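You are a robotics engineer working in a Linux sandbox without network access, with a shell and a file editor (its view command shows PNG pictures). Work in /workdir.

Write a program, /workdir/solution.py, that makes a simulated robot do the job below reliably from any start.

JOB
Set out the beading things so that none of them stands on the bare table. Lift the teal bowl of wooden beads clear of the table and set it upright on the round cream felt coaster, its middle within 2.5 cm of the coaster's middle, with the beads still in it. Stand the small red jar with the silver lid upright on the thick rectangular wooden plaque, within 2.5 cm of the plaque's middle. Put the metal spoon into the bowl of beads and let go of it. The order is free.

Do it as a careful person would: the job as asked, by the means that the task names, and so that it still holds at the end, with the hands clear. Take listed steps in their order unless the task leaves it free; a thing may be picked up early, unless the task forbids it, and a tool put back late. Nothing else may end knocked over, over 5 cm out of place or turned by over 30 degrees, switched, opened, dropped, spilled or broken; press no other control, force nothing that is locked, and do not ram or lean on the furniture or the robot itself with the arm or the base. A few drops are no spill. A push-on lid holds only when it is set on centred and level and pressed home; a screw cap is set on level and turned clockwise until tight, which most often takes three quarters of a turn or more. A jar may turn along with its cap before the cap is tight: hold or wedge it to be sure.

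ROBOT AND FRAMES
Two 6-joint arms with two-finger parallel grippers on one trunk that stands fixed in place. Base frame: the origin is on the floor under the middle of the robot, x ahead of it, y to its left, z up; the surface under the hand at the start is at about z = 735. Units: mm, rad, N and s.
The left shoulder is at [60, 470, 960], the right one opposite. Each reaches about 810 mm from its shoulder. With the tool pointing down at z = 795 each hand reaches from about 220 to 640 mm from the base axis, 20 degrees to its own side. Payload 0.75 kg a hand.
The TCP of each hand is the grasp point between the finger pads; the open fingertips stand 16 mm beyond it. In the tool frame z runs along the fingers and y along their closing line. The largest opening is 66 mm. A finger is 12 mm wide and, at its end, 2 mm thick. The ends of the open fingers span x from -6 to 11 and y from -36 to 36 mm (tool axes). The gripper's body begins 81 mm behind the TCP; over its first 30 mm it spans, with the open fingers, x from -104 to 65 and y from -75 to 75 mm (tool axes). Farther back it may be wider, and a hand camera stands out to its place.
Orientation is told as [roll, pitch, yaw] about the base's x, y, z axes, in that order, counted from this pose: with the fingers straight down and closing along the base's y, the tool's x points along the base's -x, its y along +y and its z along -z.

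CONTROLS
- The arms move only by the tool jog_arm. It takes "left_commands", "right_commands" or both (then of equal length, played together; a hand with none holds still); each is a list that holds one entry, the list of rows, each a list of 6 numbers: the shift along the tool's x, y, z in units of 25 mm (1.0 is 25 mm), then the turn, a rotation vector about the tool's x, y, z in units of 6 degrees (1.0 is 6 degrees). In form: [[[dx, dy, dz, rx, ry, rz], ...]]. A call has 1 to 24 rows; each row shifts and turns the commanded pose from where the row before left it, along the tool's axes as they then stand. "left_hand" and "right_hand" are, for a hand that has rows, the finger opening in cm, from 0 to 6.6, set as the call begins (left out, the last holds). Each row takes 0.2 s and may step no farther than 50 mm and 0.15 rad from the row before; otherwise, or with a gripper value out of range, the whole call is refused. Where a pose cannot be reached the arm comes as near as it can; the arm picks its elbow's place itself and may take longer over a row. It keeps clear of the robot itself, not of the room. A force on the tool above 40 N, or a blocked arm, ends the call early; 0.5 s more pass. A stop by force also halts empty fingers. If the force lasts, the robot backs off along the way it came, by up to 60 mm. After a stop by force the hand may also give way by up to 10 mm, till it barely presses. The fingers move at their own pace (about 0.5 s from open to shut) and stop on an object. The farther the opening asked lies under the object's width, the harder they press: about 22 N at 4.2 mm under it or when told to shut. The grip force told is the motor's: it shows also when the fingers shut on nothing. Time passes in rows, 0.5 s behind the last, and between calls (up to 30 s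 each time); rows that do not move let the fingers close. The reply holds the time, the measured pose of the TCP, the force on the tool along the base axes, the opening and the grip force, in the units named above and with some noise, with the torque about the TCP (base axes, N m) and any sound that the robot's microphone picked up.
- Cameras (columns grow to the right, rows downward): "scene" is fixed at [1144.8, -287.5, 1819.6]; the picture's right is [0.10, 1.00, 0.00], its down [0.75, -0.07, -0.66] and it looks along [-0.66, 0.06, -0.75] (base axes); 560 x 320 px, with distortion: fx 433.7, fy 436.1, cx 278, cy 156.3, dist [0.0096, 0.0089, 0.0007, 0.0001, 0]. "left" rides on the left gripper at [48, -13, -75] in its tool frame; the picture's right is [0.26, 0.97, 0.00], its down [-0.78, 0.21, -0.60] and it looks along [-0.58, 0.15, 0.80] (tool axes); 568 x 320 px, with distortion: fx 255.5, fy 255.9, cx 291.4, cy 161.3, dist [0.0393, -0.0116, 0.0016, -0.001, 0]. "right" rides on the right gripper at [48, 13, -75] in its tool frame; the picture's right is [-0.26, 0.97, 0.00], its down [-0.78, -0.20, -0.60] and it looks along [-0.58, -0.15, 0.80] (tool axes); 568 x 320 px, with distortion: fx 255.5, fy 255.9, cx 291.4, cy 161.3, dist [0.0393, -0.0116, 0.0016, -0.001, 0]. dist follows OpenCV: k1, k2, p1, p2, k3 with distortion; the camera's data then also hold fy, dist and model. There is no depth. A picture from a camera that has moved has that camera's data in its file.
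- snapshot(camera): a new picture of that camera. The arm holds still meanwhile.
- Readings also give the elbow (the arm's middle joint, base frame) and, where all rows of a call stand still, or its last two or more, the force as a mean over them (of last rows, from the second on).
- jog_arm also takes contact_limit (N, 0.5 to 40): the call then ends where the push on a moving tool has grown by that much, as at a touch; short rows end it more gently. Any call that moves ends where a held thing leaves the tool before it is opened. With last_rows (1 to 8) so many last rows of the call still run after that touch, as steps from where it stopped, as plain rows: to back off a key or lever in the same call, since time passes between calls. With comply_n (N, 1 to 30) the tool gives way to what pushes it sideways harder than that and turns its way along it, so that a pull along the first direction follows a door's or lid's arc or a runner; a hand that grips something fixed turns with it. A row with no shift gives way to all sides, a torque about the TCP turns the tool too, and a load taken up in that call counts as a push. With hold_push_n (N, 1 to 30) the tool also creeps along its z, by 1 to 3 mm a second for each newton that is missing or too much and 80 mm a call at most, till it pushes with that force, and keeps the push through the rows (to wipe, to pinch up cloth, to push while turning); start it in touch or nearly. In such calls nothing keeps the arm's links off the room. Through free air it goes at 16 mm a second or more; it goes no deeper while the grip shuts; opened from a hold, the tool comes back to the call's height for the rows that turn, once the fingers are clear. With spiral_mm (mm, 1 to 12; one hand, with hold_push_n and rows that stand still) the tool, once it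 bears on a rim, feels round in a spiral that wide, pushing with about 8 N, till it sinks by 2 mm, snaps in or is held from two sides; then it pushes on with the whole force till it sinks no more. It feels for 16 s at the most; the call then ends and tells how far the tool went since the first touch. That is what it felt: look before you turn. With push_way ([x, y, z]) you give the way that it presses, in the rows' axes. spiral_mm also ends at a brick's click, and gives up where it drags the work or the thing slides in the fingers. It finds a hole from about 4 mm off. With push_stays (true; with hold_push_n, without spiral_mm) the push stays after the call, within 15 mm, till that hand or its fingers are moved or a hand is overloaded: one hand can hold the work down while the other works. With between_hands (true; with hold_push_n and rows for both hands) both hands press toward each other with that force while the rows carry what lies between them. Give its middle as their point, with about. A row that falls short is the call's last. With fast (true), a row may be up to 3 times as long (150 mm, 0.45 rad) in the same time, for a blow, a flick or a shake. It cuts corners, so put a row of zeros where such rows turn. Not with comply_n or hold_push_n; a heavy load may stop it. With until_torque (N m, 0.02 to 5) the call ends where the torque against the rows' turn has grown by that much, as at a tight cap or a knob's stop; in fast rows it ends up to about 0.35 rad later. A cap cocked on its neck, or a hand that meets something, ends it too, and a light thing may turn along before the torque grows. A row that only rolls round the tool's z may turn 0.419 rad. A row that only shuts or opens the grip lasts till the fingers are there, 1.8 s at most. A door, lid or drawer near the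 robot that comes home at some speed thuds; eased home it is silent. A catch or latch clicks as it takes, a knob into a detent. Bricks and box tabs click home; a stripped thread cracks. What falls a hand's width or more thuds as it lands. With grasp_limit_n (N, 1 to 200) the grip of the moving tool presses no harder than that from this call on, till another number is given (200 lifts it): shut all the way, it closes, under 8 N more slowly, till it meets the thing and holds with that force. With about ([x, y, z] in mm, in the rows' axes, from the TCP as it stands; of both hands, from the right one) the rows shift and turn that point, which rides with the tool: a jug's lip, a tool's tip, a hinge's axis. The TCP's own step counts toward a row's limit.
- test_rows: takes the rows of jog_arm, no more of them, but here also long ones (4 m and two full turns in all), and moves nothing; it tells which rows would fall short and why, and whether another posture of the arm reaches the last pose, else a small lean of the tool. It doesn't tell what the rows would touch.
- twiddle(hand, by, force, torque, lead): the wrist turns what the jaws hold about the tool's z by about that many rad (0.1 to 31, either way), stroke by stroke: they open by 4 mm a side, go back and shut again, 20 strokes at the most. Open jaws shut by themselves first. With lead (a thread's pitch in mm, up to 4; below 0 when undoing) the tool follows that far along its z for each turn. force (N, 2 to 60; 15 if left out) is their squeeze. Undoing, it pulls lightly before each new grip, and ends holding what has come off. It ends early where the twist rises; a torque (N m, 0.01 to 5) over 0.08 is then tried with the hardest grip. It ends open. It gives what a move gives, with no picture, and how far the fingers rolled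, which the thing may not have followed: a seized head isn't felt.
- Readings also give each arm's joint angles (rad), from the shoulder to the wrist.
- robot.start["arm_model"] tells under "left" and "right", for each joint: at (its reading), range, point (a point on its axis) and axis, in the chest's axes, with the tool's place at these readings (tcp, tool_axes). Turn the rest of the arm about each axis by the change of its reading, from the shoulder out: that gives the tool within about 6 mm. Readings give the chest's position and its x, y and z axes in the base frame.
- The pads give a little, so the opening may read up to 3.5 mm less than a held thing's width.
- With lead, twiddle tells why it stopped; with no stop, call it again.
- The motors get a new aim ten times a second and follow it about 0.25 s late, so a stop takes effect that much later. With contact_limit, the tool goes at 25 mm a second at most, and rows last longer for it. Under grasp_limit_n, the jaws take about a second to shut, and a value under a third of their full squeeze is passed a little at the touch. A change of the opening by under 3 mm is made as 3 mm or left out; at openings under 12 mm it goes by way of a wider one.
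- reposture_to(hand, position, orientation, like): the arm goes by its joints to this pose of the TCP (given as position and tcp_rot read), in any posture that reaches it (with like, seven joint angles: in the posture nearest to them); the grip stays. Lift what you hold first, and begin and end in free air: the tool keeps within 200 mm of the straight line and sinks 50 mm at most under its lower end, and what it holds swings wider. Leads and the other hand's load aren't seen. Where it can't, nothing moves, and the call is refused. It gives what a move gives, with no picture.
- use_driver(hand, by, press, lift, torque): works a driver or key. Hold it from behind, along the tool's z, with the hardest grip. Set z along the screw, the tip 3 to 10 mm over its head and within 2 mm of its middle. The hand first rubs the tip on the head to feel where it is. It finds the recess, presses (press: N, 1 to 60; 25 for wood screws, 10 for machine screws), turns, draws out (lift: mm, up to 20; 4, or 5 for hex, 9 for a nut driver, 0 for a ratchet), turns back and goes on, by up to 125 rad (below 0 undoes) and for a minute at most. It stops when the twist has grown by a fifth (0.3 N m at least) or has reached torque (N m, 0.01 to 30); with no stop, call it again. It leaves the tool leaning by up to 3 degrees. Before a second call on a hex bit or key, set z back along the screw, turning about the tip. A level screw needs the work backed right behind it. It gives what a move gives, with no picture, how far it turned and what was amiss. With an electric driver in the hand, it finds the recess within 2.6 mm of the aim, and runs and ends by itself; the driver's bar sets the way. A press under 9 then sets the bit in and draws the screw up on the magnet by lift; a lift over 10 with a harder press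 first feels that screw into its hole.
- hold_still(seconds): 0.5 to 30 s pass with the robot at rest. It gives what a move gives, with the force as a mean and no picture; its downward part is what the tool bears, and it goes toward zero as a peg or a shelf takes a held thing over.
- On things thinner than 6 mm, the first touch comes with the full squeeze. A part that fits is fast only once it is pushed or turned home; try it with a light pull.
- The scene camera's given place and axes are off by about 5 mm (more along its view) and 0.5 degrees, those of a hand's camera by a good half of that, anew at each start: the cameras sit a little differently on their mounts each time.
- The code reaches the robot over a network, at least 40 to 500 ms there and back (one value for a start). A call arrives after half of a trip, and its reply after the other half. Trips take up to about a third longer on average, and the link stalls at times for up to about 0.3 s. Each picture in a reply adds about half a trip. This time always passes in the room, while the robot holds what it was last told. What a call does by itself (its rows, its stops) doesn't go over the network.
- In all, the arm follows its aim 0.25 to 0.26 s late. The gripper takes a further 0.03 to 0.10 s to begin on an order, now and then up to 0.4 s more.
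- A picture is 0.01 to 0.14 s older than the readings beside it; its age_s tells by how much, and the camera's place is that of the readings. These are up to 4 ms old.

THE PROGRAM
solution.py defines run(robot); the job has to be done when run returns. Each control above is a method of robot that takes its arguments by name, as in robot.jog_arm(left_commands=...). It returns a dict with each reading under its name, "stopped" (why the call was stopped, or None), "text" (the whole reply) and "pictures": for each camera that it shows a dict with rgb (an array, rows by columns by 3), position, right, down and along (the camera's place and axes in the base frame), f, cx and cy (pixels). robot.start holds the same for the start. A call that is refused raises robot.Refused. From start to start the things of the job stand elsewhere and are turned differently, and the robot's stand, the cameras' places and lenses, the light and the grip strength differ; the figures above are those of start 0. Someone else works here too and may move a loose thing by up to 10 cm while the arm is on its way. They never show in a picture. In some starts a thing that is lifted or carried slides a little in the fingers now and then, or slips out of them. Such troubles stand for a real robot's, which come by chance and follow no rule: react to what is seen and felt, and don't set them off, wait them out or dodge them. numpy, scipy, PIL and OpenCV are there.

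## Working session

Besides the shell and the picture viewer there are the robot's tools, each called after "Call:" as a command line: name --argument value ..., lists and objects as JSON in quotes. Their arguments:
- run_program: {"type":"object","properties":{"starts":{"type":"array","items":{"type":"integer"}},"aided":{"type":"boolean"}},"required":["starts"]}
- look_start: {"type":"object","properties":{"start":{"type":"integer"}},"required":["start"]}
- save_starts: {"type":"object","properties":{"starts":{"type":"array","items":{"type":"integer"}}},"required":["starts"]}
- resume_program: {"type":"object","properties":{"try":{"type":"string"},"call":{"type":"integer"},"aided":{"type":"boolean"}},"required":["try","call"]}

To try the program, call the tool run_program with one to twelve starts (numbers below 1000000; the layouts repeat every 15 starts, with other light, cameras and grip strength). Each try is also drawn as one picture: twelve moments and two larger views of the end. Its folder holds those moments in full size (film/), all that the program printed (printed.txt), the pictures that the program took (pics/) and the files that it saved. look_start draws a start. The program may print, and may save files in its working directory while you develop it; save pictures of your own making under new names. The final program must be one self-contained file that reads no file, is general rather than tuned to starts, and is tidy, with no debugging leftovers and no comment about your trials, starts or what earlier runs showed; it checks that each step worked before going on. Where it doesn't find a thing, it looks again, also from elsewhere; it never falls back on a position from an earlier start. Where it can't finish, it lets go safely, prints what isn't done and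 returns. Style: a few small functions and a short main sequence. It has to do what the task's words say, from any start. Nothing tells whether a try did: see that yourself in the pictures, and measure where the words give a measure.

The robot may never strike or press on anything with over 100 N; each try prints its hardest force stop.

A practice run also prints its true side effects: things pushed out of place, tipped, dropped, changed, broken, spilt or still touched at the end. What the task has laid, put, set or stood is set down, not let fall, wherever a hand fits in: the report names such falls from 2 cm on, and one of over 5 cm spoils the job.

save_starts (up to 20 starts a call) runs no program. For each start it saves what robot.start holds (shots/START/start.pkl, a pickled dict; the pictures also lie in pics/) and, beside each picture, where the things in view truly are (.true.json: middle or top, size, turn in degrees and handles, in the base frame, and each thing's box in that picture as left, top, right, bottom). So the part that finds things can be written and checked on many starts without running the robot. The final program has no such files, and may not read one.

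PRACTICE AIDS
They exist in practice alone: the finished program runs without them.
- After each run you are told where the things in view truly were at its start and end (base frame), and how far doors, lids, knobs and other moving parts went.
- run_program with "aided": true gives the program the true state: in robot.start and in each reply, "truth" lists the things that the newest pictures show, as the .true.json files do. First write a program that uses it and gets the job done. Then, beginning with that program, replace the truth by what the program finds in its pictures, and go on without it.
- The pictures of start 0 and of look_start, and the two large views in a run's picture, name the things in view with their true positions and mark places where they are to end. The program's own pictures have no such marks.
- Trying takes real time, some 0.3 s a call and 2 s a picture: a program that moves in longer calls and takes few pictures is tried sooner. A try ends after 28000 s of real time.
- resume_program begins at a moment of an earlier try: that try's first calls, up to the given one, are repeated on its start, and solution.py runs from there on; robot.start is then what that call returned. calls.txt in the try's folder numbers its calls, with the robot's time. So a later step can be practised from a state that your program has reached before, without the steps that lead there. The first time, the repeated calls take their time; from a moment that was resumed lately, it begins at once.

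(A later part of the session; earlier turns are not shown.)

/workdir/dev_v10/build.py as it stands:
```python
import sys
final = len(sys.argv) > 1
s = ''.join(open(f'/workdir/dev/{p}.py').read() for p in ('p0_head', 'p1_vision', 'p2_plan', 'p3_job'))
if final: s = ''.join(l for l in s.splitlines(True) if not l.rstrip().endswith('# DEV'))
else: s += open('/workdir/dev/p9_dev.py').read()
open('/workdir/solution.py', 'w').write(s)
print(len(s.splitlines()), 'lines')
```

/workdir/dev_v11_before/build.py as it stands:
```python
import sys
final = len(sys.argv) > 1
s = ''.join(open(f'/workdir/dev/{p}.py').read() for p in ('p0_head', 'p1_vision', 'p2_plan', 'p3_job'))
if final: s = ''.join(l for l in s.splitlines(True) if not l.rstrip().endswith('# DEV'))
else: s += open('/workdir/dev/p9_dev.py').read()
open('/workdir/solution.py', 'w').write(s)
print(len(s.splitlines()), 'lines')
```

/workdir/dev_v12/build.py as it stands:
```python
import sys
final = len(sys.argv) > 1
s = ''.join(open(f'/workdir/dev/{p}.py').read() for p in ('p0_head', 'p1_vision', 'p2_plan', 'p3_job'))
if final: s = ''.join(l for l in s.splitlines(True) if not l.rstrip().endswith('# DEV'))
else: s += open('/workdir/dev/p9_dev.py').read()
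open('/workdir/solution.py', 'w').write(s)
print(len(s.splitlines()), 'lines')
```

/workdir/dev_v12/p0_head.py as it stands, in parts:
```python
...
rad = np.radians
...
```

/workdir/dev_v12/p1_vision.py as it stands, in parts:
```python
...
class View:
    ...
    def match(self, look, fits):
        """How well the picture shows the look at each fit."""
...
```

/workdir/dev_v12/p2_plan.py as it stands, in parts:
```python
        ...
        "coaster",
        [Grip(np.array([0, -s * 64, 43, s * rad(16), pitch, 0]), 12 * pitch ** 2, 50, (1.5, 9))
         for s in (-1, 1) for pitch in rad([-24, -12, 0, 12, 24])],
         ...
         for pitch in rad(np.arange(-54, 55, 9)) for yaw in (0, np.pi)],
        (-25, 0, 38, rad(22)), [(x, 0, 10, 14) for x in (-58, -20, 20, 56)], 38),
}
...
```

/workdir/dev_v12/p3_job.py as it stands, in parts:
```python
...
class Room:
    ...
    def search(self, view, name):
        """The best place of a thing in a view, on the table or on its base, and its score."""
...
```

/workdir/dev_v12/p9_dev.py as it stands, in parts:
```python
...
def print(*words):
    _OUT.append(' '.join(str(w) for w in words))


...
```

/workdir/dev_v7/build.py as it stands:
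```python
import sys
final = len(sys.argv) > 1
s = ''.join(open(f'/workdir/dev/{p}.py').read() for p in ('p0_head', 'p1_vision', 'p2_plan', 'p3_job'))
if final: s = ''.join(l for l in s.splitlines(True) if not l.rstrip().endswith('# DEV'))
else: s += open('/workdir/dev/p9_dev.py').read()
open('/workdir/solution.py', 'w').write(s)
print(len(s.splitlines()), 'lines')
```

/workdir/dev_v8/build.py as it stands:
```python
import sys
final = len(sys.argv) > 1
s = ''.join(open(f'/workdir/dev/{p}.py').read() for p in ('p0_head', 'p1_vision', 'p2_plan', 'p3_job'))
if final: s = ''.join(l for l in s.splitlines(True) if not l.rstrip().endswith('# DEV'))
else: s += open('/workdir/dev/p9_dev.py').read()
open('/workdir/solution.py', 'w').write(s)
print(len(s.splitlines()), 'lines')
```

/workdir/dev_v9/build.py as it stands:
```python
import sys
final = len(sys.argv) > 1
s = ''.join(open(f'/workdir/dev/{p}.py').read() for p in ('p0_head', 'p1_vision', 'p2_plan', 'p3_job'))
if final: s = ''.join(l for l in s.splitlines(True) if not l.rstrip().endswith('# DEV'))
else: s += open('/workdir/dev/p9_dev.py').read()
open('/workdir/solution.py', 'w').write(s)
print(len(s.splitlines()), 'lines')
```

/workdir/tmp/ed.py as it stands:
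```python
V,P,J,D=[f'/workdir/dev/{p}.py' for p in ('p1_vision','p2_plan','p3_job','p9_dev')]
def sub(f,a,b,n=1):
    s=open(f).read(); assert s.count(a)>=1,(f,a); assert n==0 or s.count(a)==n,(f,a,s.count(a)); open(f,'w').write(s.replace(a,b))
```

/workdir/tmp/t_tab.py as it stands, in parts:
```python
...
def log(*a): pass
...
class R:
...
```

View /workdir/tmp/m.png

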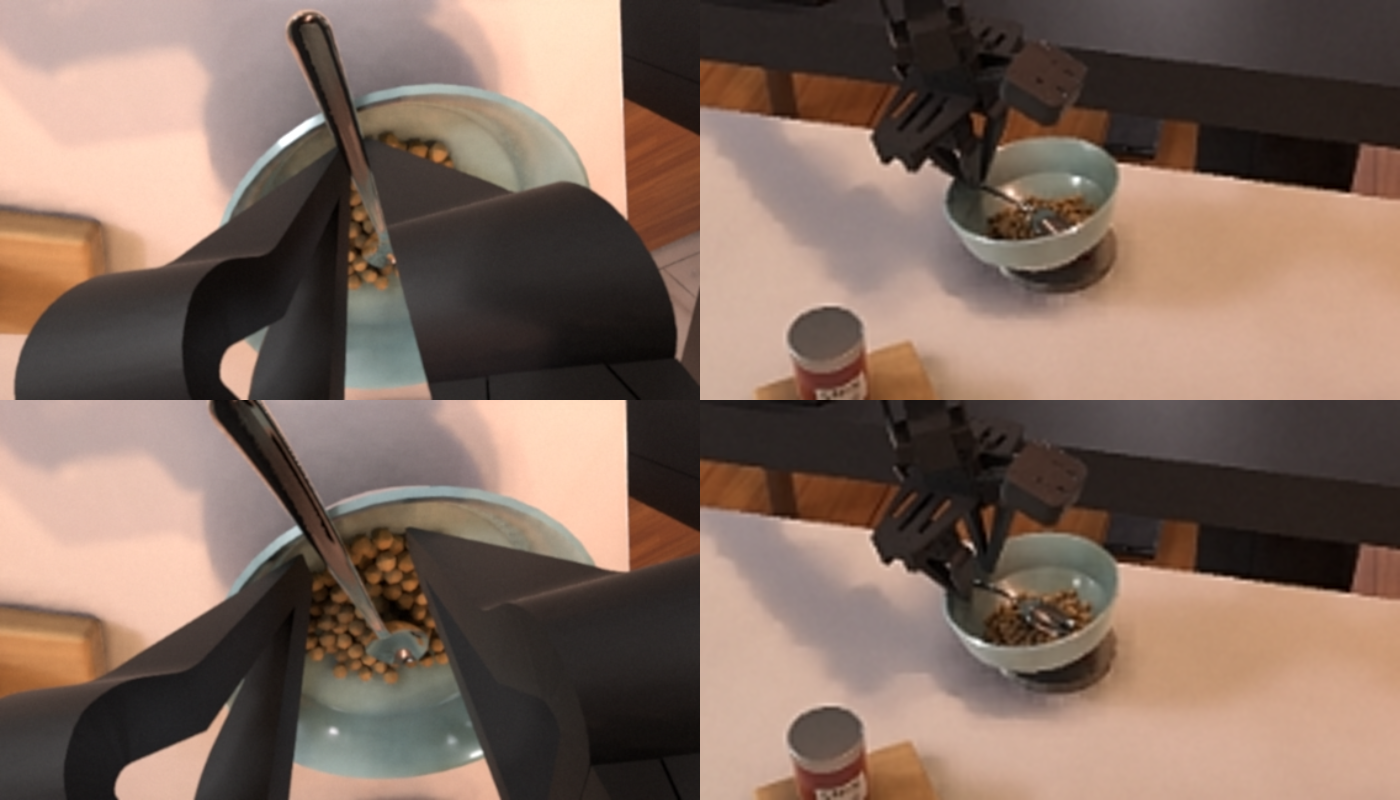

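```bash
cd /workdir && cat > tmp/t_sprel.py <<'EOF'
import glob,re,ast,sys,numpy as np
from scipy.spatial.transform import Rotation
np.set_printoptions(precision=0,suppress=True)
lo=int(sys.argv[1])
for f in sorted(glob.glob('/workdir/runs/0*/log.txt')):
    run=f.split('/')[3]
    if int(run[:3])<lo: continue
    last=None; T=None; plan=''; rel=None
    for l in open(f):
        if l.startswith('plan spoon'): plan=l.strip()[10:75]
        m=re.match(r"#\d+ snap scene (\{.*\})",l)
        if m:
            T2=ast.literal_eval(m[1])
            if rel and 'bowl' in T2:
                c,tilt,B,pl,p=rel; A=np.array(T2['bowl'][:3],float); S=np.array(T2.get('spoon',(0,0,0))[:3],float)
                print(f"{run:14s} r {np.hypot(*(c-B)[:2]):3.0f} z {c[2]:.0f} tilt {tilt:>2s} tcp r {np.hypot(*(p-B)[:2]):3.0f} z {p[2]:.0f} | bowl moved {np.hypot(*(A-B)[:2]):3.0f} | spoon end r {np.hypot(*(S-A)[:2]):3.0f} z {S[2]:.0f} t {T2.get('spoon',(0,)*4)[3]} |",pl); rel=None
            T=T2
        m=re.search(r"n\d+ (\[.*?\]) \[(.*?)\] F .* w ([\d.]+) [\d.-]+ (?:HELD (\w+) \[(.*?)\] tilt (\S+))?",l)
        if m:
            if m[4]=='spoon' and float(m[3])>0.8:
                p=np.array(ast.literal_eval(m[1])); R=Rotation.from_euler('xyz',np.array(m[2].split(),float),degrees=True).as_matrix()*[-1,1,-1]
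                last=(p+R@np.array(m[5].split(),float),m[6],p)
            elif last:
                if T and 'bowl' in T and np.hypot(*(last[0]-T['bowl'][:3])[:2])<60 and last[0][2]<815: rel=(last[0],last[1],np.array(T['bowl'][:3],float),plan,last[2])
                last=None
EOF
python tmp/t_sprel.py 28; cat tmp/t_tab.py
```

```text
028_start0     r  26 z 787 tilt 25 tcp r  42 z 806 | bowl moved   4 | spoon end r  22 z 791 t 23 |  right 2.5 [-28.    -1.11  15.84] [  8.     0.     0.   262.71  1
028_start3     r  17 z 790 tilt 23 tcp r  27 z 800 | bowl moved   1 | spoon end r  17 z 791 t 23 |  right 1.6 [-18.   0.  16.] [  0.   0.   0. 131.  45.] None off [
028_start7     r  25 z 795 tilt 28 tcp r  35 z 801 | bowl moved   0 | spoon end r  26 z 792 t 23 |  right 2.4 [-18.   0.  16.] [  0.     0.     0.   294.02 345.  ] 
028_start8     r  19 z 802 tilt 27 tcp r   4 z 795 | bowl moved   0 | spoon end r  22 z 791 t 24 |  left 8.6 [ 6.94  0.   15.22] [  0.    18.     0.   159.35  75.  
029_start108   r  23 z 792 tilt 33 tcp r  29 z 801 | bowl moved   0 | spoon end r  25 z 792 t 24 |  right 2.1 [-18.   0.  16.] [  0.     0.     0.   114.59  45.  ] 
029_start109   r  36 z 793 tilt 26 tcp r  39 z 803 | bowl moved   0 | spoon end r  34 z 793 t 25 |  right 1.2 [-18.   0.  16.] [ 0.    0.    0.   77.67 45.  ] None 
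029_start110   r  34 z 785 tilt 23 tcp r  46 z 802 | bowl moved   8 | spoon end r  45 z 795 t 28 |  right 1.7 [-15.5   0.   15.8] [  0.     9.     0.   105.04  15. 
029_start111   r  22 z 789 tilt 75 tcp r  44 z 806 | bowl moved   1 | spoon end r  25 z 791 t 26 |  left 7.5 [-22.94   2.84  13.9 ] [ 24.    18.   180.    67.17  15
029_start112   r  14 z 789 tilt 91 tcp r  10 z 800 | bowl moved   1 | spoon end r  17 z 792 t 65 |  right 12.0 [ 6.94 -0.   15.22] [  0.   -18.   180.   208.73 150.
029_start113   r  19 z 787 tilt 92 tcp r  38 z 803 | bowl moved   0 | spoon end r  20 z 790 t 95 |  right 0.9 [-18.   0.  16.] [ 0.   0.   0.  34.5 45. ] None off [
029_start114   r  34 z 792 tilt 29 tcp r  19 z 798 | bowl moved   0 | spoon end r  31 z 793 t 24 |  left 13.8 [ 4.5  -2.12 15.19] [ 16.     9.     0.   221.57 150. 
029_start115   r  32 z 789 tilt 26 tcp r  37 z 801 | bowl moved   0 | spoon end r  30 z 792 t 25 |  right 1.6 [-18.   0.  16.] [ 0.    0.    0.   58.72 30.  ] None 
031_start124   r  31 z 794 tilt 27 tcp r  33 z 803 | bowl moved   0 | spoon end r  31 z 793 t 24 |  right 1.4 [-18.   0.  16.] [ 0.    0.    0.   75.06 45.  ] None 
031_start125   r  41 z 788 tilt 32 tcp r  42 z 801 | bowl moved   2 | spoon end r  31 z 791 t 28 |  right 1.5 [-18.   0.  16.] [  0.     0.     0.   121.85  15.  ] 
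032_start116   r  24 z 787 tilt 72 tcp r  29 z 802 | bowl moved   0 | spoon end r  23 z 789 t 26 |  left 16.5 [ 2.    3.16 14.62] [ 24.     0.   180.    76.97  60. 
032_start117   r  23 z 788 tilt 20 tcp r  50 z 811 | bowl moved   7 | spoon end r  26 z 792 t 24 |  right 3.2 [-25.26   0.87  14.12] [ -8.   -27.     0.    83.62 34
032_start118   r  27 z 785 tilt 24 tcp r  39 z 808 | bowl moved   1 | spoon end r  24 z 789 t 26 |  left 2.4 [-15.5   0.   15.8] [  0.    9.    0.  260.4  60. ] Non
032_start119   r  27 z 786 tilt 113 tcp r  17 z 795 | bowl moved   1 | spoon end r  35 z 789 t 129 |  right 14.7 [ 2.    3.16 14.62] [-24.     0.     0.    43.92  75.
032_start124   r  21 z 789 tilt 34 tcp r  33 z 803 | bowl moved   0 | spoon end r  21 z 790 t 25 |  right 1.1 [-18.   0.  16.] [ 0.    0.    0.   55.17 45.  ] None 
032_start125   r  33 z 784 tilt 31 tcp r  30 z 798 | bowl moved   1 | spoon end r  32 z 790 t 28 |  right 2.2 [-5.5  0.  15.8] [  0.     9.     0.   106.29   0.  ] 
032_start127   r  29 z 793 tilt 88 tcp r  31 z 803 | bowl moved   0 | spoon end r  25 z 792 t 93 |  right 1.2 [-18.   0.  16.] [  0.     0.     0.   278.03  90.  ] 
032_start142   r  25 z 794 tilt 22 tcp r  30 z 803 | bowl moved   0 | spoon end r  23 z 791 t 24 |  right 1.5 [-18.   0.  16.] [  0.     0.     0.   271.69  45.  ] 
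033_start108   r  29 z 787 tilt 30 tcp r  37 z 803 | bowl moved   0 | spoon end r  34 z 790 t 29 |  right 1.7 [-20.5   0.   15.8] [  0.    -9.     0.   113.29  45. 
033_start115   r  23 z 785 tilt 29 tcp r  35 z 804 | bowl moved   0 | spoon end r  26 z 790 t 26 |  right 2.6 [-15.5   -1.08  15.65] [ 8.    9.    0.   78.44 30.  ]
033_start119   r  23 z 786 tilt 88 tcp r  33 z 802 | bowl moved   1 | spoon end r  24 z 790 t 34 |  right 2.2 [-15.5   0.   15.8] [ 0.    9.    0.   66.81 45.  ] No
033_start128   r  25 z 785 tilt 93 tcp r  26 z 797 | bowl moved   1 | spoon end r  23 z 789 t 100 |  right 2.3 [-5.5  0.  15.8] [ 0.    9.    0.   98.82 45.  ] None 
033_start129   r  22 z 786 tilt 25 tcp r  21 z 803 | bowl moved   0 | spoon end r  19 z 790 t 24 |  right 4.4 [-5.5   1.08 15.65] [ -8.     9.     0.   212.71  90. 
033_start130   r  30 z 789 tilt 25 tcp r  37 z 804 | bowl moved   0 | spoon end r  27 z 792 t 24 |  right 1.7 [-20.5   0.   15.8] [  0.   -9.    0.  112.9  15. ] No
033_start131   r  19 z 788 tilt 72 tcp r  20 z 802 | bowl moved   2 | spoon end r  18 z 791 t 69 |  left 13.3 [ 2.    3.16 14.62] [ 24.     0.   180.    79.13  60. 
033_start134   r  22 z 791 tilt 98 tcp r  33 z 802 | bowl moved   0 | spoon end r  23 z 786 t 159 |  right 1.6 [-18.   0.  16.] [ 0.    0.    0.   69.94 45.  ] None 
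037_start154   r  33 z 792 tilt 31 tcp r  35 z 802 | bowl moved   1 | spoon end r  25 z 790 t 26 |  right 1.3 [-18.   0.  16.] [ 0.    0.    0.   65.48 45.  ] None 
038_start109   r  24 z 788 tilt 26 tcp r  37 z 803 | bowl moved   0 | spoon end r  23 z 791 t 24 |  right 1.0 [-18.   0.  16.] [ 0.    0.    0.   79.32 45.  ] None 
038_start117   r  24 z 788 tilt 89 tcp r  49 z 811 | bowl moved   5 | spoon end r  21 z 790 t 90 |  right 3.1 [-25.26   0.87  14.12] [ -8.   -27.     0.    83.61 34
038_start118   r  27 z 785 tilt 94 tcp r  39 z 808 | bowl moved   1 | spoon end r  23 z 789 t 98 |  left 3.8 [-15.5   0.   15.8] [  0.     9.     0.   260.84  60.  
038_start125   r  31 z 792 tilt 95 tcp r  31 z 798 | bowl moved   0 | spoon end r  27 z 791 t 105 |  right 1.9 [-8.  0. 16.] [  0.     0.     0.   104.58  15.  ] Non
038_start126   r  24 z 790 tilt 75 tcp r  48 z 810 | bowl moved   0 | spoon end r  27 z 792 t 24 |  left 7.3 [-22.94   2.84  13.9 ] [ 24.    18.   180.    65.66  15
038_start131   r  19 z 788 tilt 72 tcp r  20 z 802 | bowl moved   1 | spoon end r  21 z 791 t 36 |  left 12.2 [ 2.    3.16 14.62] [ 24.     0.   180.    79.15  60. 
038_start154   r  28 z 792 tilt 26 tcp r  35 z 803 | bowl moved   0 | spoon end r  30 z 793 t 23 |  right 1.1 [-18.   0.  16.] [ 0.    0.    0.   80.41 45.  ] None 
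038_start155   r  31 z 786 tilt 23 tcp r  45 z 804 | bowl moved   5 | spoon end r  37 z 794 t 25 |  right 1.6 [-18.   0.  16.] [ 0.   0.   0.  65.5 15. ] None off [
042_start161   r  20 z 787 tilt 27 tcp r  19 z 806 | bowl moved   4 | spoon end r  20 z 791 t 24 |  left 6.8 [ 4.5   2.12 15.19] [-16.     9.     0.    83.94  60.  
043_start157   r  30 z 794 tilt 25 tcp r  33 z 802 | bowl moved   0 | spoon end r  28 z 792 t 25 |  right 1.2 [-18.   0.  16.] [  0.     0.     0.   278.74  45.  ] 
043_start160   r  34 z 788 tilt 30 tcp r  39 z 804 | bowl moved   0 | spoon end r  32 z 791 t 27 |  right 0.9 [-20.5   0.   15.8] [  0.    -9.     0.   111.37  30. 
043_start161   r  30 z 788 tilt 86 tcp r  24 z 797 | bowl moved   1 | spoon end r  30 z 792 t 26 |  left 5.3 [ 4.5   1.08 15.65] [ -8.     9.     0.   298.53  90.  
043_start163   r  27 z 783 tilt 30 tcp r  16 z 795 | bowl moved   1 | spoon end r  23 z 789 t 31 |  left 3.2 [ 4.5  0.  15.8] [  0.     9.     0.   260.31  60.  ] N
043_start164   r  29 z 792 tilt 26 tcp r  32 z 803 | bowl moved   0 | spoon end r  29 z 792 t 24 |  right 2.0 [-18.     1.11  15.84] [-8.    0.    0.   58.89 45.  ]
import sys
from t_loc2 import true_places
exec(''.join(open(f'/workdir/dev/{p}.py').read() for p in ('p0_head','p1_vision','p2_plan','p3_job')))
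from multiprocessing import Pool
def log(*a): pass
EDGE=[200,200,200,250,200,200,250,300,250,250,200,250,200,200,200]
class R:
    setbacks=0; offset=0
    @property
    def scene(self): return self
    def table_edge(self): return self.edge
def one(s):
    r=R(); r.edge=EDGE[s%15]+int(sys.argv[1]); r.places=P=true_places(s); out=[]
    for n in ('jar','bowl','spoon'):
        p=best_plan(r,n); out.append(f"{p.side[0]}{p.cost:.0f}"+('' if p.spot is None else '*' if p.grip.held else 'D'))
        if n!='spoon': P[n]=P[HANDLING[n].base]+[0,0,HANDLING[n].rest[2],0]
    return f"{s}:"+','.join(out)
if __name__=='__main__': print(*Pool(2).map(one,range(15)))
```

```bash
cd /workdir/tmp && python t_tab.py 0 && python - <<'EOF'
from ed import *
sub(P,"(-25, 0, 38, rad(22)), [(x, 0, 10, 14) for x in (-58, -20, 20, 56)], 38),","(-23, 0, 44, rad(26)), [(x, 0, 10, 14) for x in (-58, -20, 20, 56)], 35),")
sub(P,"12 * pitch ** 2, 50, (1.5, 9))","12 * pitch ** 2, 50, (1.5, 12))")
EOF
python t_tab.py 0; cat t_mc.py | head -40
```

```text
0:r1,r1,r2 1:r1,r0,r3 2:r1,r0,r6 3:r7,r0,l5* 4:r1,r0,l12* 5:r2,r0,r14* 6:r4,l1,l7 7:r1,l1,r13* 8:r1,r0,l8 9:r2,l2,l6* 10:r2,r0,l5* 11:r1,l1,l14 12:r2,r0,r3 13:r4,l1,l3 14:r2,r1,l5D
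0:r1,r1,r2 1:r1,r0,r3 2:r1,r0,r6 3:r7,r0,l5* 4:r1,r0,l12* 5:r2,r0,r14* 6:r4,l1,l7 7:r1,l1,r13* 8:r1,r0,l6* 9:r2,l2,l10 10:r2,r0,l5* 11:r1,l1,l14 12:r2,r0,r3 13:r4,l1,l3 14:r2,r1,l5D
import sys,pickle
sys.argv=['',0]
from t_tab import *
def cases():
    rng=np.random.default_rng(1); C=[]
    for s in range(15):
        P=true_places(s); k=0
        while k<12:
            a,d=rng.uniform(0,2*np.pi),rng.uniform(50,100); q=P['spoon']+[d*np.cos(a),d*np.sin(a),0,rad(rng.uniform(-12,12))]
            pts=q[:2]+np.outer([-70,-35,0,35,70],[np.cos(q[3]),np.sin(q[3])])
            if any(np.hypot(*(pts-P[n][:2]).T).min()<r for n,r in (('caddy',135),('bowl',75),('jar',40),('plaque',75),('coaster',65))): continue
            k+=1; C.append((s,{**P,'spoon':q,'jar':P['plaque']+[0,0,16,0],'bowl':P['coaster']+[0,0,12,0]}))
    P=true_places(11); C.append((161,{**P,'spoon':np.array([664,63,735,rad(71)]),'jar':P['plaque']+[0,0,16,0],'bowl':P['coaster']+[0,0,12,0]}))
    return C
def one(c):
    s,P=c; r=R(); r.edge=EDGE[s%15]; r.places=P; p=best_plan(r,'spoon'); return s,np.round(P['spoon'][:2]).astype(int).tolist(),round(np.degrees(wrap(P['spoon'][3]))),round(p.cost),'G' if p.grip.held else 'D'
if __name__=='__main__':
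    Q=Pool(2).map(one,cases()); pickle.dump(Q,open('mc.pkl','wb'))
    print(len(Q),'drags',sum(q[4]=='D' and q[3]<1000 for q in Q),'1000-1500',sum(1000<=q[3]<1500 for q in Q),'>1500',sum(q[3]>=1500 for q in Q))
    print([q for q in Q if q[3]>=1000])
```

```bash
cd /workdir && python dev/build.py
```

```text
1072 lines
```

Call:
run_program --starts '[181,185,117,173,174,176,171,167]' --aided true

```text
start 181: the program ran to its end; ended at 440 s after 323 calls; force stops 0; side effects: none; picture: runs/050_start181/film.png
truly, at the start (base frame, mm): wood bead bowl middle [326.0, 11.0, 763.0], turned -151.0 degrees; wool coaster middle [325.0, -173.0, 741.0], turned 108.0 degrees; bead jar middle [328.0, -291.0, 768.0], turned 145.0 degrees; wooden plaque middle [523.0, -280.0, 743.0], turned 125.0 degrees; bead spoon middle [568.0, -46.0, 742.0], turned 5.0 degrees; black caddy cup middle [537.0, 197.0, 827.0], turned -90.0 degrees; felt pen middle [535.0, 282.0, 860.0], turned -90.0 degrees; felt pen middle [587.0, 272.0, 860.0], turned -91.0 degrees; black caddy cup middle [643.0, 168.0, 827.0], turned -90.0 degrees; felt pen middle [544.0, 334.0, 860.0], turned -91.0 degrees; turning tool caddy basket middle [604.0, 235.0, 804.0], turned to -0.0 degrees (shut 0.0, open 360.0); felt pen middle [641.0, 253.0, 860.0], turned -90.0 degrees; black caddy cup middle [566.0, 303.0, 827.0], turned -90.0 degrees; felt pen middle [596.0, 324.0, 860.0], turned -90.0 degrees; felt pen middle [693.0, 244.0, 860.0], turned -91.0 degrees; felt pen middle [651.0, 305.0, 860.0], turned -91.0 degrees
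truly, at the end (base frame, mm): wood bead bowl middle [319.0, -175.0, 775.0], turned -35.0 degrees; wool coaster middle [325.0, -173.0, 741.0], turned 108.0 degrees; bead jar middle [524.0, -288.0, 784.0], turned -4.0 degrees; wooden plaque middle [523.0, -280.0, 743.0], turned 125.0 degrees; bead spoon middle [314.0, -202.0, 792.0], turned 82.0 degrees; felt pen middle [544.0, 334.0, 860.0], turned -91.0 degrees; felt pen middle [535.0, 282.0, 860.0], turned -90.0 degrees; felt pen middle [596.0, 324.0, 860.0], turned -90.0 degrees; black caddy cup middle [566.0, 303.0, 827.0], turned -90.0 degrees; felt pen middle [587.0, 272.0, 860.0], turned -91.0 degrees; felt pen middle [651.0, 305.0, 860.0], turned -91.0 degrees; black caddy cup middle [537.0, 197.0, 827.0], turned -90.0 degrees; felt pen middle [641.0, 253.0, 860.0], turned -90.0 degrees; turning tool caddy basket middle [604.0, 235.0, 804.0], turned to -0.0 degrees (shut 0.0, open 360.0)
truly, parts that move: turning tool caddy basket turns from 0 (shut) to 360 (open) degrees: -0 at the start, -0 to -0 on the way, -0 at the end

start 185: the program ran to its end; ended at 536 s after 427 calls; force stops 0; side effects: none; picture: runs/050_start185/film.png
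truly, at the start (base frame, mm): wood bead bowl middle [285.0, -38.0, 763.0], turned 135.0 degrees; wool coaster middle [395.0, -351.0, 741.0], turned 103.0 degrees; bead jar middle [278.0, -415.0, 768.0], turned 141.0 degrees; wooden plaque middle [537.0, -281.0, 743.0], turned 17.0 degrees; bead spoon middle [527.0, 30.0, 742.0], turned -85.0 degrees; black caddy cup middle [537.0, 197.0, 827.0], turned -90.0 degrees; felt pen middle [535.0, 282.0, 860.0], turned -90.0 degrees; black caddy cup middle [643.0, 168.0, 827.0], turned -90.0 degrees; felt pen middle [587.0, 273.0, 860.0], turned -90.0 degrees; turning tool caddy basket middle [604.0, 236.0, 804.0], turned to -0.0 degrees (shut 0.0, open 360.0); felt pen middle [641.0, 253.0, 860.0], turned -90.0 degrees; felt pen middle [544.0, 334.0, 860.0], turned -90.0 degrees; black caddy cup middle [565.0, 303.0, 827.0], turned -90.0 degrees; felt pen middle [596.0, 324.0, 860.0], turned -90.0 degrees; felt pen middle [693.0, 244.0, 860.0], turned -90.0 degrees; felt pen middle [651.0, 305.0, 860.0], turned -90.0 degrees
truly, at the end (base frame, mm): wood bead bowl middle [383.0, -347.0, 774.0], turned -133.0 degrees; wool coaster middle [395.0, -352.0, 741.0], turned 104.0 degrees; bead jar middle [528.0, -280.0, 784.0], turned 64.0 degrees; wooden plaque middle [537.0, -281.0, 743.0], turned 17.0 degrees; bead spoon middle [361.0, -377.0, 790.0], turned 88.0 degrees; felt pen middle [544.0, 334.0, 860.0], turned -90.0 degrees; felt pen middle [535.0, 282.0, 860.0], turned -90.0 degrees; felt pen middle [596.0, 324.0, 860.0], turned -90.0 degrees; black caddy cup middle [565.0, 303.0, 827.0], turned -90.0 degrees; felt pen middle [587.0, 273.0, 860.0], turned -90.0 degrees; felt pen middle [651.0, 305.0, 860.0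], turned -90.0 degrees; black caddy cup middle [537.0, 197.0, 827.0], turned -90.0 degrees; felt pen middle [641.0, 253.0, 860.0], turned -90.0 degrees; turning tool caddy basket middle [604.0, 236.0, 804.0], turned to -0.0 degrees (shut 0.0, open 360.0)
truly, parts that move: turning tool caddy basket turns from 0 (shut) to 360 (open) degrees: -0 at the start, -0 to -0 on the way, -0 at the end

start 117: the program ran to its end; ended at 297 s after 230 calls; force stops 0; side effects: none; picture: runs/050_start117/film.png
truly, at the start (base frame, mm): wood bead bowl middle [349.0, 54.0, 763.0], turned -38.0 degrees; wool coaster middle [390.0, -291.0, 741.0], turned 22.0 degrees; bead jar middle [307.0, -438.0, 768.0], turned 88.0 degrees; wooden plaque middle [597.0, -267.0, 743.0], turned 27.0 degrees; bead spoon middle [526.0, -5.0, 742.0], turned 83.0 degrees; black caddy cup middle [537.0, 197.0, 827.0], turned -90.0 degrees; felt pen middle [535.0, 282.0, 860.0], turned -90.0 degrees; black caddy cup middle [643.0, 168.0, 827.0], turned -90.0 degrees; felt pen middle [587.0, 273.0, 860.0], turned -90.0 degrees; turning tool caddy basket middle [604.0, 236.0, 804.0], turned to -0.0 degrees (shut 0.0, open 360.0); felt pen middle [641.0, 253.0, 860.0], turned -90.0 degrees; black caddy cup middle [565.0, 303.0, 827.0], turned -90.0 degrees; felt pen middle [544.0, 334.0, 860.0], turned -90.0 degrees; felt pen middle [596.0, 324.0, 860.0], turned -90.0 degrees; felt pen middle [693.0, 244.0, 860.0], turned -90.0 degrees; felt pen middle [651.0, 305.0, 860.0], turned -90.0 degrees
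truly, at the end (base frame, mm): wood bead bowl middle [381.0, -296.0, 775.0], turned -13.0 degrees; wool coaster middle [390.0, -291.0, 741.0], turned 22.0 degrees; bead jar middle [602.0, -265.0, 784.0], turned -33.0 degrees; wooden plaque middle [597.0, -267.0, 743.0], turned 28.0 degrees; bead spoon middle [351.0, -299.0, 793.0], turned 2.0 degrees; felt pen middle [544.0, 334.0, 860.0], turned -90.0 degrees; felt pen middle [535.0, 282.0, 860.0], turned -90.0 degrees; felt pen middle [596.0, 324.0, 860.0], turned -90.0 degrees; black caddy cup middle [565.0, 303.0, 827.0], turned -90.0 degrees; felt pen middle [587.0, 273.0, 860.0], turned -90.0 degrees; felt pen middle [651.0, 305.0, 860.0], turned -90.0 degrees; black caddy cup middle [537.0, 197.0, 827.0], turned -90.0 degrees; felt pen middle [641.0, 253.0, 860.0], turned -90.0 degrees; turning tool caddy basket middle [604.0, 236.0, 804.0], turned to -0.0 degrees (shut 0.0, open 360.0)
truly, parts that move: turning tool caddy basket turns from 0 (shut) to 360 (open) degrees: -0 at the start, -0 to -0 on the way, -0 at the end

start 173: the program ran to its end; ended at 491 s after 411 calls; force stops 0; side effects: none; picture: runs/050_start173/film.png
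truly, at the start (base frame, mm): wood bead bowl middle [360.0, 30.0, 763.0], turned 82.0 degrees; wool coaster middle [312.0, -117.0, 741.0], turned 96.0 degrees; bead jar middle [396.0, -288.0, 768.0], turned -141.0 degrees; wooden plaque middle [538.0, -143.0, 743.0], turned 122.0 degrees; bead spoon middle [523.0, 67.0, 742.0], turned 156.0 degrees; black caddy cup middle [587.0, 247.0, 827.0], turned -90.0 degrees; felt pen middle [585.0, 332.0, 860.0], turned -90.0 degrees; felt pen middle [637.0, 323.0, 860.0], turned -90.0 degrees; black caddy cup middle [615.0, 353.0, 827.0], turned -90.0 degrees; black caddy cup middle [693.0, 218.0, 827.0], turned -90.0 degrees; turning tool caddy basket middle [654.0, 286.0, 804.0], turned to -0.0 degrees (shut 0.0, open 360.0)
truly, at the end (base frame, mm): wood bead bowl middle [314.0, -126.0, 775.0], turned 117.0 degrees; wool coaster middle [310.0, -117.0, 741.0], turned 97.0 degrees; bead jar middle [536.0, -143.0, 784.0], turned -50.0 degrees; wooden plaque middle [538.0, -143.0, 743.0], turned 122.0 degrees; bead spoon middle [308.0, -141.0, 791.0], turned 62.0 degrees; felt pen middle [585.0, 332.0, 860.0], turned -90.0 degrees; black caddy cup middle [587.0, 247.0, 827.0], turned -90.0 degrees
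truly, parts that move: turning tool caddy basket turns from 0 (shut) to 360 (open) degrees: -0 at the start, -0 to -0 on the way, -0 at the end

start 174: the program ran to its end; ended at 389 s after 299 calls; force stops 0; side effects: none; picture: runs/050_start174/film.png
truly, at the start (base frame, mm): wood bead bowl middle [311.0, 171.0, 763.0], turned -10.0 degrees; wool coaster middle [373.0, -140.0, 741.0], turned 91.0 degrees; bead jar middle [483.0, -305.0, 768.0], turned -7.0 degrees; wooden plaque middle [607.0, -204.0, 743.0], turned 74.0 degrees; bead spoon middle [566.0, 113.0, 742.0], turned -138.0 degrees
truly, at the end (base frame, mm): wood bead bowl middle [374.0, -141.0, 775.0], turned -137.0 degrees; wool coaster middle [374.0, -141.0, 741.0], turned 92.0 degrees; bead jar middle [607.0, -212.0, 784.0], turned 85.0 degrees; wooden plaque middle [607.0, -204.0, 743.0], turned 74.0 degrees; bead spoon middle [396.0, -150.0, 792.0], turned 140.0 degrees; felt pen middle [585.0, 432.0, 860.0], turned -90.0 degrees; felt pen middle [595.0, 484.0, 860.0], turned -91.0 degrees; felt pen middle [637.0, 422.0, 860.0], turned -91.0 degrees; black caddy cup middle [587.0, 347.0, 827.0], turned -90.0 degrees; black caddy cup middle [616.0, 453.0, 827.0], turned -90.0 degrees; turning tool caddy basket middle [654.0, 385.0, 804.0], turned to -0.0 degrees (shut 0.0, open 360.0)
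truly, parts that move: turning tool caddy basket turns from 0 (shut) to 360 (open) degrees: -0 at the start, -0 to -0 on the way, -0 at the end

start 176: the program ran to its end; ended at 314 s after 246 calls; force stops 0; side effects: none; picture: runs/050_start176/film.png
truly, at the start (base frame, mm): wood bead bowl middle [387.0, 144.0, 763.0], turned 129.0 degrees; wool coaster middle [315.0, -127.0, 741.0], turned -170.0 degrees; bead jar middle [423.0, -335.0, 768.0], turned 83.0 degrees; wooden plaque middle [572.0, -224.0, 743.0], turned -157.0 degrees; bead spoon middle [584.0, 91.0, 742.0], turned 77.0 degrees; black caddy cup middle [587.0, 297.0, 827.0], turned -90.0 degrees; felt pen middle [585.0, 382.0, 860.0], turned -90.0 degrees; felt pen middle [637.0, 372.0, 860.0], turned -91.0 degrees; black caddy cup middle [693.0, 268.0, 827.0], turned -90.0 degrees
truly, at the end (base frame, mm): wood bead bowl middle [315.0, -128.0, 775.0], turned 6.0 degrees; wool coaster middle [315.0, -128.0, 741.0], turned -170.0 degrees; bead jar middle [567.0, -225.0, 784.0], turned 21.0 degrees; wooden plaque middle [572.0, -224.0, 743.0], turned -157.0 degrees; bead spoon middle [301.0, -140.0, 792.0], turned 74.0 degrees; felt pen middle [585.0, 382.0, 860.0], turned -90.0 degrees; felt pen middle [595.0, 434.0, 860.0], turned -91.0 degrees; felt pen middle [637.0, 372.0, 860.0], turned -91.0 degrees; felt pen middle [646.0, 424.0, 860.0], turned -90.0 degrees; black caddy cup middle [616.0, 403.0, 827.0], turned -90.0 degrees; black caddy cup middle [587.0, 297.0, 827.0], turned -90.0 degrees; felt pen middle [691.0, 353.0, 860.0], turned -90.0 degrees; turning tool caddy basket middle [654.0, 335.0, 804.0], turned to -0.0 degrees (shut 0.0, open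 360.0)
truly, parts that move: turning tool caddy basket turns from 0 (shut) to 360 (open) degrees: -0 at the start, -0 to -0 on the way, -0 at the end

start 171: the program ran to its end; ended at 362 s after 250 calls; force stops 0; side effects: none; picture: runs/050_start171/film.png
truly, at the start (base frame, mm): wood bead bowl middle [425.0, 157.0, 763.0], turned 83.0 degrees; wool coaster middle [334.0, -93.0, 741.0], turned -17.0 degrees; bead jar middle [525.0, -238.0, 768.0], turned -59.0 degrees; wooden plaque middle [573.0, -57.0, 743.0], turned -76.0 degrees; bead spoon middle [583.0, 160.0, 742.0], turned 66.0 degrees; black caddy cup middle [587.0, 347.0, 827.0], turned -90.0 degrees; felt pen middle [585.0, 432.0, 860.0], turned -90.0 degrees; felt pen middle [637.0, 422.0, 860.0], turned -91.0 degrees; felt pen middle [595.0, 484.0, 860.0], turned -91.0 degrees; black caddy cup middle [693.0, 318.0, 827.0], turned -90.0 degrees; turning tool caddy basket middle [654.0, 385.0, 804.0], turned to -0.0 degrees (shut 0.0, open 360.0); black caddy cup middle [616.0, 453.0, 827.0], turned -90.0 degrees; felt pen middle [691.0, 403.0, 860.0], turned -90.0 degrees; felt pen middle [646.0, 474.0, 860.0], turned -90.0 degrees; felt pen middle [701.0, 455.0, 860.0], turned -91.0 degrees
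truly, at the end (base frame, mm): wood bead bowl middle [332.0, -94.0, 775.0], turned -19.0 degrees; wool coaster middle [334.0, -94.0, 741.0], turned -17.0 degrees; bead jar middle [566.0, -47.0, 784.0], turned 33.0 degrees; wooden plaque middle [573.0, -57.0, 743.0], turned -76.0 degrees; bead spoon middle [310.0, -109.0, 792.0], turned 50.0 degrees; felt pen middle [585.0, 432.0, 860.0], turned -90.0 degrees; felt pen middle [595.0, 484.0, 860.0], turned -91.0 degrees; felt pen middle [637.0, 422.0, 860.0], turned -91.0 degrees; black caddy cup middle [587.0, 347.0, 827.0], turned -90.0 degrees; black caddy cup middle [616.0, 453.0, 827.0], turned -90.0 degrees; felt pen middle [646.0, 474.0, 860.0], turned -90.0 degrees; felt pen middle [691.0, 403.0, 860.0], turned -90.0 degrees; turning tool caddy basket middle [654.0, 385.0, 804.0], turned to -0.0 degrees (shut 0.0, open 360.0); felt pen middle [701.0, 455.0, 860.0], turned -91.0 degrees
truly, parts that move: turning tool caddy basket turns from 0 (shut) to 360 (open) degrees: -0 at the start, -0 to -0 on the way, -0 at the end

start 167: the program ran to its end; ended at 347 s after 296 calls; force stops 0; side effects: none; picture: runs/050_start167/film.png
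truly, at the start (base frame, mm): wood bead bowl middle [348.0, 48.0, 763.0], turned -63.0 degrees; wool coaster middle [321.0, -213.0, 741.0], turned -146.0 degrees; bead jar middle [400.0, -335.0, 768.0], turned -38.0 degrees; wooden plaque middle [555.0, -266.0, 743.0], turned 100.0 degrees; bead spoon middle [521.0, -1.0, 742.0], turned 106.0 degrees; black caddy cup middle [537.0, 247.0, 827.0], turned -90.0 degrees; chipboard picture postcard middle [580.0, -610.0, 736.0], turned -90.0 degrees; felt pen middle [535.0, 332.0, 860.0], turned -90.0 degrees; paper offcut middle [770.0, -410.0, 739.0], its own corners [[781.0, -349.0, 738.0], [732.0, -459.0, 738.0], [759.0, -471.0, 738.0], [808.0, -361.0, 738.0]], 100% lying open; felt pen middle [587.0, 322.0, 860.0], turned -91.0 degrees
truly, at the end (base frame, mm): wood bead bowl middle [317.0, -224.0, 775.0], turned -7.0 degrees; wool coaster middle [320.0, -213.0, 741.0], turned -146.0 degrees; bead jar middle [553.0, -268.0, 784.0], turned -53.0 degrees; wooden plaque middle [555.0, -266.0, 743.0], turned 100.0 degrees; bead spoon middle [304.0, -247.0, 792.0], turned 62.0 degrees; felt pen middle [535.0, 332.0, 860.0], turned -90.0 degrees; felt pen middle [587.0, 322.0, 860.0], turned -91.0 degrees; black caddy cup middle [566.0, 353.0, 827.0], turned -90.0 degrees; black caddy cup middle [537.0, 247.0, 827.0], turned -90.0 degrees; felt pen middle [641.0, 303.0, 860.0], turned -90.0 degrees; turning tool caddy basket middle [604.0, 285.0, 804.0], turned to -0.0 degrees (shut 0.0, open 360.0); black caddy cup middle [672.0, 324.0, 827.0], turned -90.0 degrees; felt pen middle [693.0, 294.0, 860.0], turned -91.0 degrees; chipboard picture postcard middle [580.0, -610.0, 736.0], turned -90.0 degrees
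truly, parts that move: turning tool caddy basket turns from 0 (shut) to 360 (open) degrees: -0 at the start, -0 to -0 on the way, -0 at the end
```

```bash
cd /workdir && python tmp/t_sprel.py 50; for d in runs/050_*; do echo "== $d"; grep -E "^(plan|Trying|MOVED|Not done|handle|peek)" $d/log.txt | cut -c1-150; done
```

```text
050_start117   r  24 z 788 tilt 28 tcp r  49 z 811 | bowl moved   4 | spoon end r  30 z 793 t 23 |  right 3.0 [-25.26   0.87  14.12] [ -8.   -27.     0.    83.63   
050_start167   r  30 z 790 tilt 27 tcp r  46 z 814 | bowl moved   7 | spoon end r  26 z 792 t 24 |  right 10.6 [-30.5    3.08  14.44] [-24.    -9.     0.   116.83  
050_start171   r  21 z 790 tilt 76 tcp r  43 z 809 | bowl moved   1 | spoon end r  27 z 792 t 24 |  left 7.4 [-20.5    3.08  14.44] [ 24.     9.   180.    68.45  45
050_start173   r  17 z 791 tilt 26 tcp r  38 z 811 | bowl moved   1 | spoon end r  16 z 791 t 25 |  right 2.3 [-20.5   0.   15.8] [ 0.   -9.    0.   34.87 60.  ] No
050_start174   r  20 z 789 tilt 78 tcp r  10 z 799 | bowl moved   0 | spoon end r  24 z 792 t 23 |  left 10.8 [ 4.5  -2.12 15.19] [ 16.     9.     0.   218.86 150. 
050_start176   r  16 z 791 tilt 75 tcp r  18 z 800 | bowl moved   2 | spoon end r  18 z 792 t 48 |  left 14.2 [ 2.    3.16 14.62] [ 24.     0.   180.    77.33  75. 
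050_start181   r  28 z 793 tilt 24 tcp r  54 z 814 | bowl moved   6 | spoon end r  29 z 792 t 24 |  right 3.8 [-35.26  -0.87  14.12] [  8.   -27.     0.     5.02  6
050_start185   r  34 z 778 tilt 92 tcp r  45 z 798 | bowl moved   5 | spoon end r  34 z 778 t 95 |  right 1.6 [-18.   0.  16.] [  0.     0.     0.   209.24  15.  ] 
== runs/050_start117
plan jar right 1.7 [ 3.88  0.   40.51] [  0. -15.   0. 135.  15.] None off [0. 0. 0. 0.] 
plan bowl right 0.5 [  0. -64.  43.] [16.  0.  0. 15. 30.] None off [1.14 2.09 0.   0.  ] 
plan spoon right 3.0 [-25.26   0.87  14.12] [ -8.   -27.     0.    83.63   0.  ] None off [-2.27 -1.35  0.    0.  ] 
peekbowl [ 371.22 -300.61  747.     -0.04] 0.98 
== runs/050_start167
plan jar right 1.1 [ 1.96  0.   40.13] [  0.   -7.5   0.  300.   30. ] None off [0. 0. 0. 0.] 
MOVED jar [400.0, -335.0, 768.0] [452.0, -324.0, 768.0] -38.0 -37.0
MOVED jar [452.0, -324.0, 768.0] [481.0, -318.0, 768.0] -37.0 -37.0
Trying again: the jar is not where it should be
plan jar right 0.9 [ 1.96  0.   40.13] [ 0.  -7.5  0.  30.  15. ] None off [ 3.62 -4.33  0.    0.  ] 
plan bowl right 0.8 [  0. -64.  43.] [ 16.   0.   0. 345.  45.] None off [ 4.11 -3.13  0.    0.  ] 
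plan spoon right 6.8 [-32.94   1.96  14.63] [-16.   -18.     0.   106.66  45.  ] None off [ 3.23 -5.8   0.    0.  ] 
Trying again: the spoon is not in the fingers
plan spoon right 10.6 [-30.5    3.08  14.44] [-24.    -9.     0.   116.83  60.  ] None off [ 2.35 -6.04  0.    0.  ] 
peekbowl [ 318.79 -223.89  747.      0.09] 1.05 
== runs/050_start171
plan jar right 3.3 [ 7.5   0.   42.01] [  0. -30.   0. 315.  45.] None off [0. 0. 0. 0.] 
plan bowl left 0.8 [  0. -64.  43.] [ 16.   0.   0. 315. 210.] None off [16.94 -0.86  0.    0.  ] 
plan spoon left 7.4 [-20.5    3.08  14.44] [ 24.     9.   180.    68.45  45.  ] None off [14.27 -8.85  0.    0.  ] 
peekbowl [327.24 -96.69 747.    -0.02] 1.03 
== runs/050_start173
plan jar right 1.4 [ 3.88  0.   40.51] [  0. -15.   0. 300.  30.] None off [0. 0. 0. 0.] 
plan bowl right 0.5 [  0. -64.  43.] [16.  0.  0. 15. 45.] None off [-16.8   -0.31   0.     0.  ] 
plan bowl right 0.4 [  0. -64.  43.] [16.  0.  0. 60. 45.] None off [-17.27  -1.57   0.     0.  ] 
plan spoon left 5.9 [-0.74  0.87 14.12] [ -8.    27.     0.   157.76  30.  ] [345.  50. 735.   0.] off [-15.69  -1.02   0.     0.  ] 
plan spoon right 2.3 [-20.5   0.   15.8] [ 0.   -9.    0.   34.87 60.  ] None off [-13.48   1.41   0.     0.  ] 
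peekbowl [ 314.13 -131.42  747.      0.15] 0.97 
== runs/050_start174
plan jar right 1.6 [ 5.74  0.   41.14] [  0.  -22.5   0.  300.   30. ] None off [0. 0. 0. 0.] 
plan bowl left 3.3 [  0. -64.  43.] [ 16. -12.   0.   0. 225.] None off [11.01  7.35  0.    0.  ] 
plan spoon left 9.2 [ 4.5  -2.12 15.19] [ 16.    9.    0.  220.9 150. ] None off [ 4.06 10.51  0.    0.  ] 
Trying again: stopped in row 4 (left hand): the held thing left the tool; the commanded pose is now the measured one
plan spoon left 10.8 [ 4.5  -2.12 15.19] [ 16.     9.     0.   218.86 150.  ] None off [ 3.44 10.24  0.    0.  ] 
peekbowl [ 366.85 -137.06  747.     -0.12] 0.97 
== runs/050_start176
plan jar right 1.2 [ 1.96  0.   40.13] [ 0.  -7.5  0.  90.  30. ] None off [0. 0. 0. 0.] 
plan bowl left 0.9 [  0. -64.  43.] [ 16.   0.   0. 315. 195.] None off [6.27 5.74 0.   0.  ] 
plan spoon left 14.2 [ 2.    3.16 14.62] [ 24.     0.   180.    77.33  75.  ] None off [4.73 0.85 0.   0.  ] 
peekbowl [ 310.15 -126.82  747.     -0.06] 1.02 
== runs/050_start181
plan jar right 1.2 [ 0.  0. 40.] [ 0.  0.  0. 30. 15.] None off [0. 0. 0. 0.] 
MOVED jar [328.0, -291.0, 768.0] [245.0, -260.0, 768.0] 145.0 145.0
Trying again: the jar is not where it should be
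plan jar right 1.7 [ 1.96  0.   40.13] [  0.   -7.5   0.  165.   15. ] None off [ 8.88 -5.59  0.    0.  ] 
plan bowl right 0.9 [  0. -64.  43.] [ 16.   0.   0.  15. 105.] None off [ 6.25 -4.98  0.    0.  ] 
plan spoon right 3.8 [-35.26  -0.87  14.12] [  8.   -27.     0.     5.02  60.  ] None off [ 6.31 -5.15  0.    0.  ] 
peekbowl [ 334.28 -200.07  747.     -0.08] 0.93 
plan bowl right 0.8 [ 0. 64. 43.] [-16.   0.   0. 345.  15.] None off [ 5.37 -5.04  0.    0.  ] 
peekbowl [ 324.09 -185.52  747.      0.18] 0.98 
== runs/050_start185
plan jar right 1.9 [ 3.88  0.   40.51] [  0. -15.   0. 135.  60.] None off [0. 0. 0. 0.] 
plan bowl right 0.4 [  0. -64.  43.] [16.  0.  0. 45. 30.] None off [-3.69  4.5   0.    0.  ] 
plan spoon right 14.0 [ 9.26 -2.45 13.02] [ 24.    27.     0.   274.45 105.  ] [ 335. -200.  735.    0.] off [-1.35  4.15  0.    0.  ] 
MOVED spoon [523.0, 31.0, 742.0] [463.0, 63.0, 742.0] -85.0 -84.0
Trying again: the spoon is not where it should be
plan spoon left 8.7 [-15.5   -2.12  15.19] [ 16.     9.     0.   273.99 210.  ] [335. -50. 735.   0.] off [-1.58  2.75  0.    0.  ] 
plan spoon right 1.6 [-18.   0.  16.] [  0.     0.     0.   209.24  15.  ] None off [-1.33 -0.59  0.    0.  ] 
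peekbowl [ 421.39 -439.9   735.      0.06] 0.89 
plan bowl right 0.6 [ 0. 64. 43.] [-16.   0.   0. 285.  15.] None off [-3.38  0.92  0.    0.  ] 
peekbowl [ 366.54 -341.22  747.      0.46] 0.97 
```

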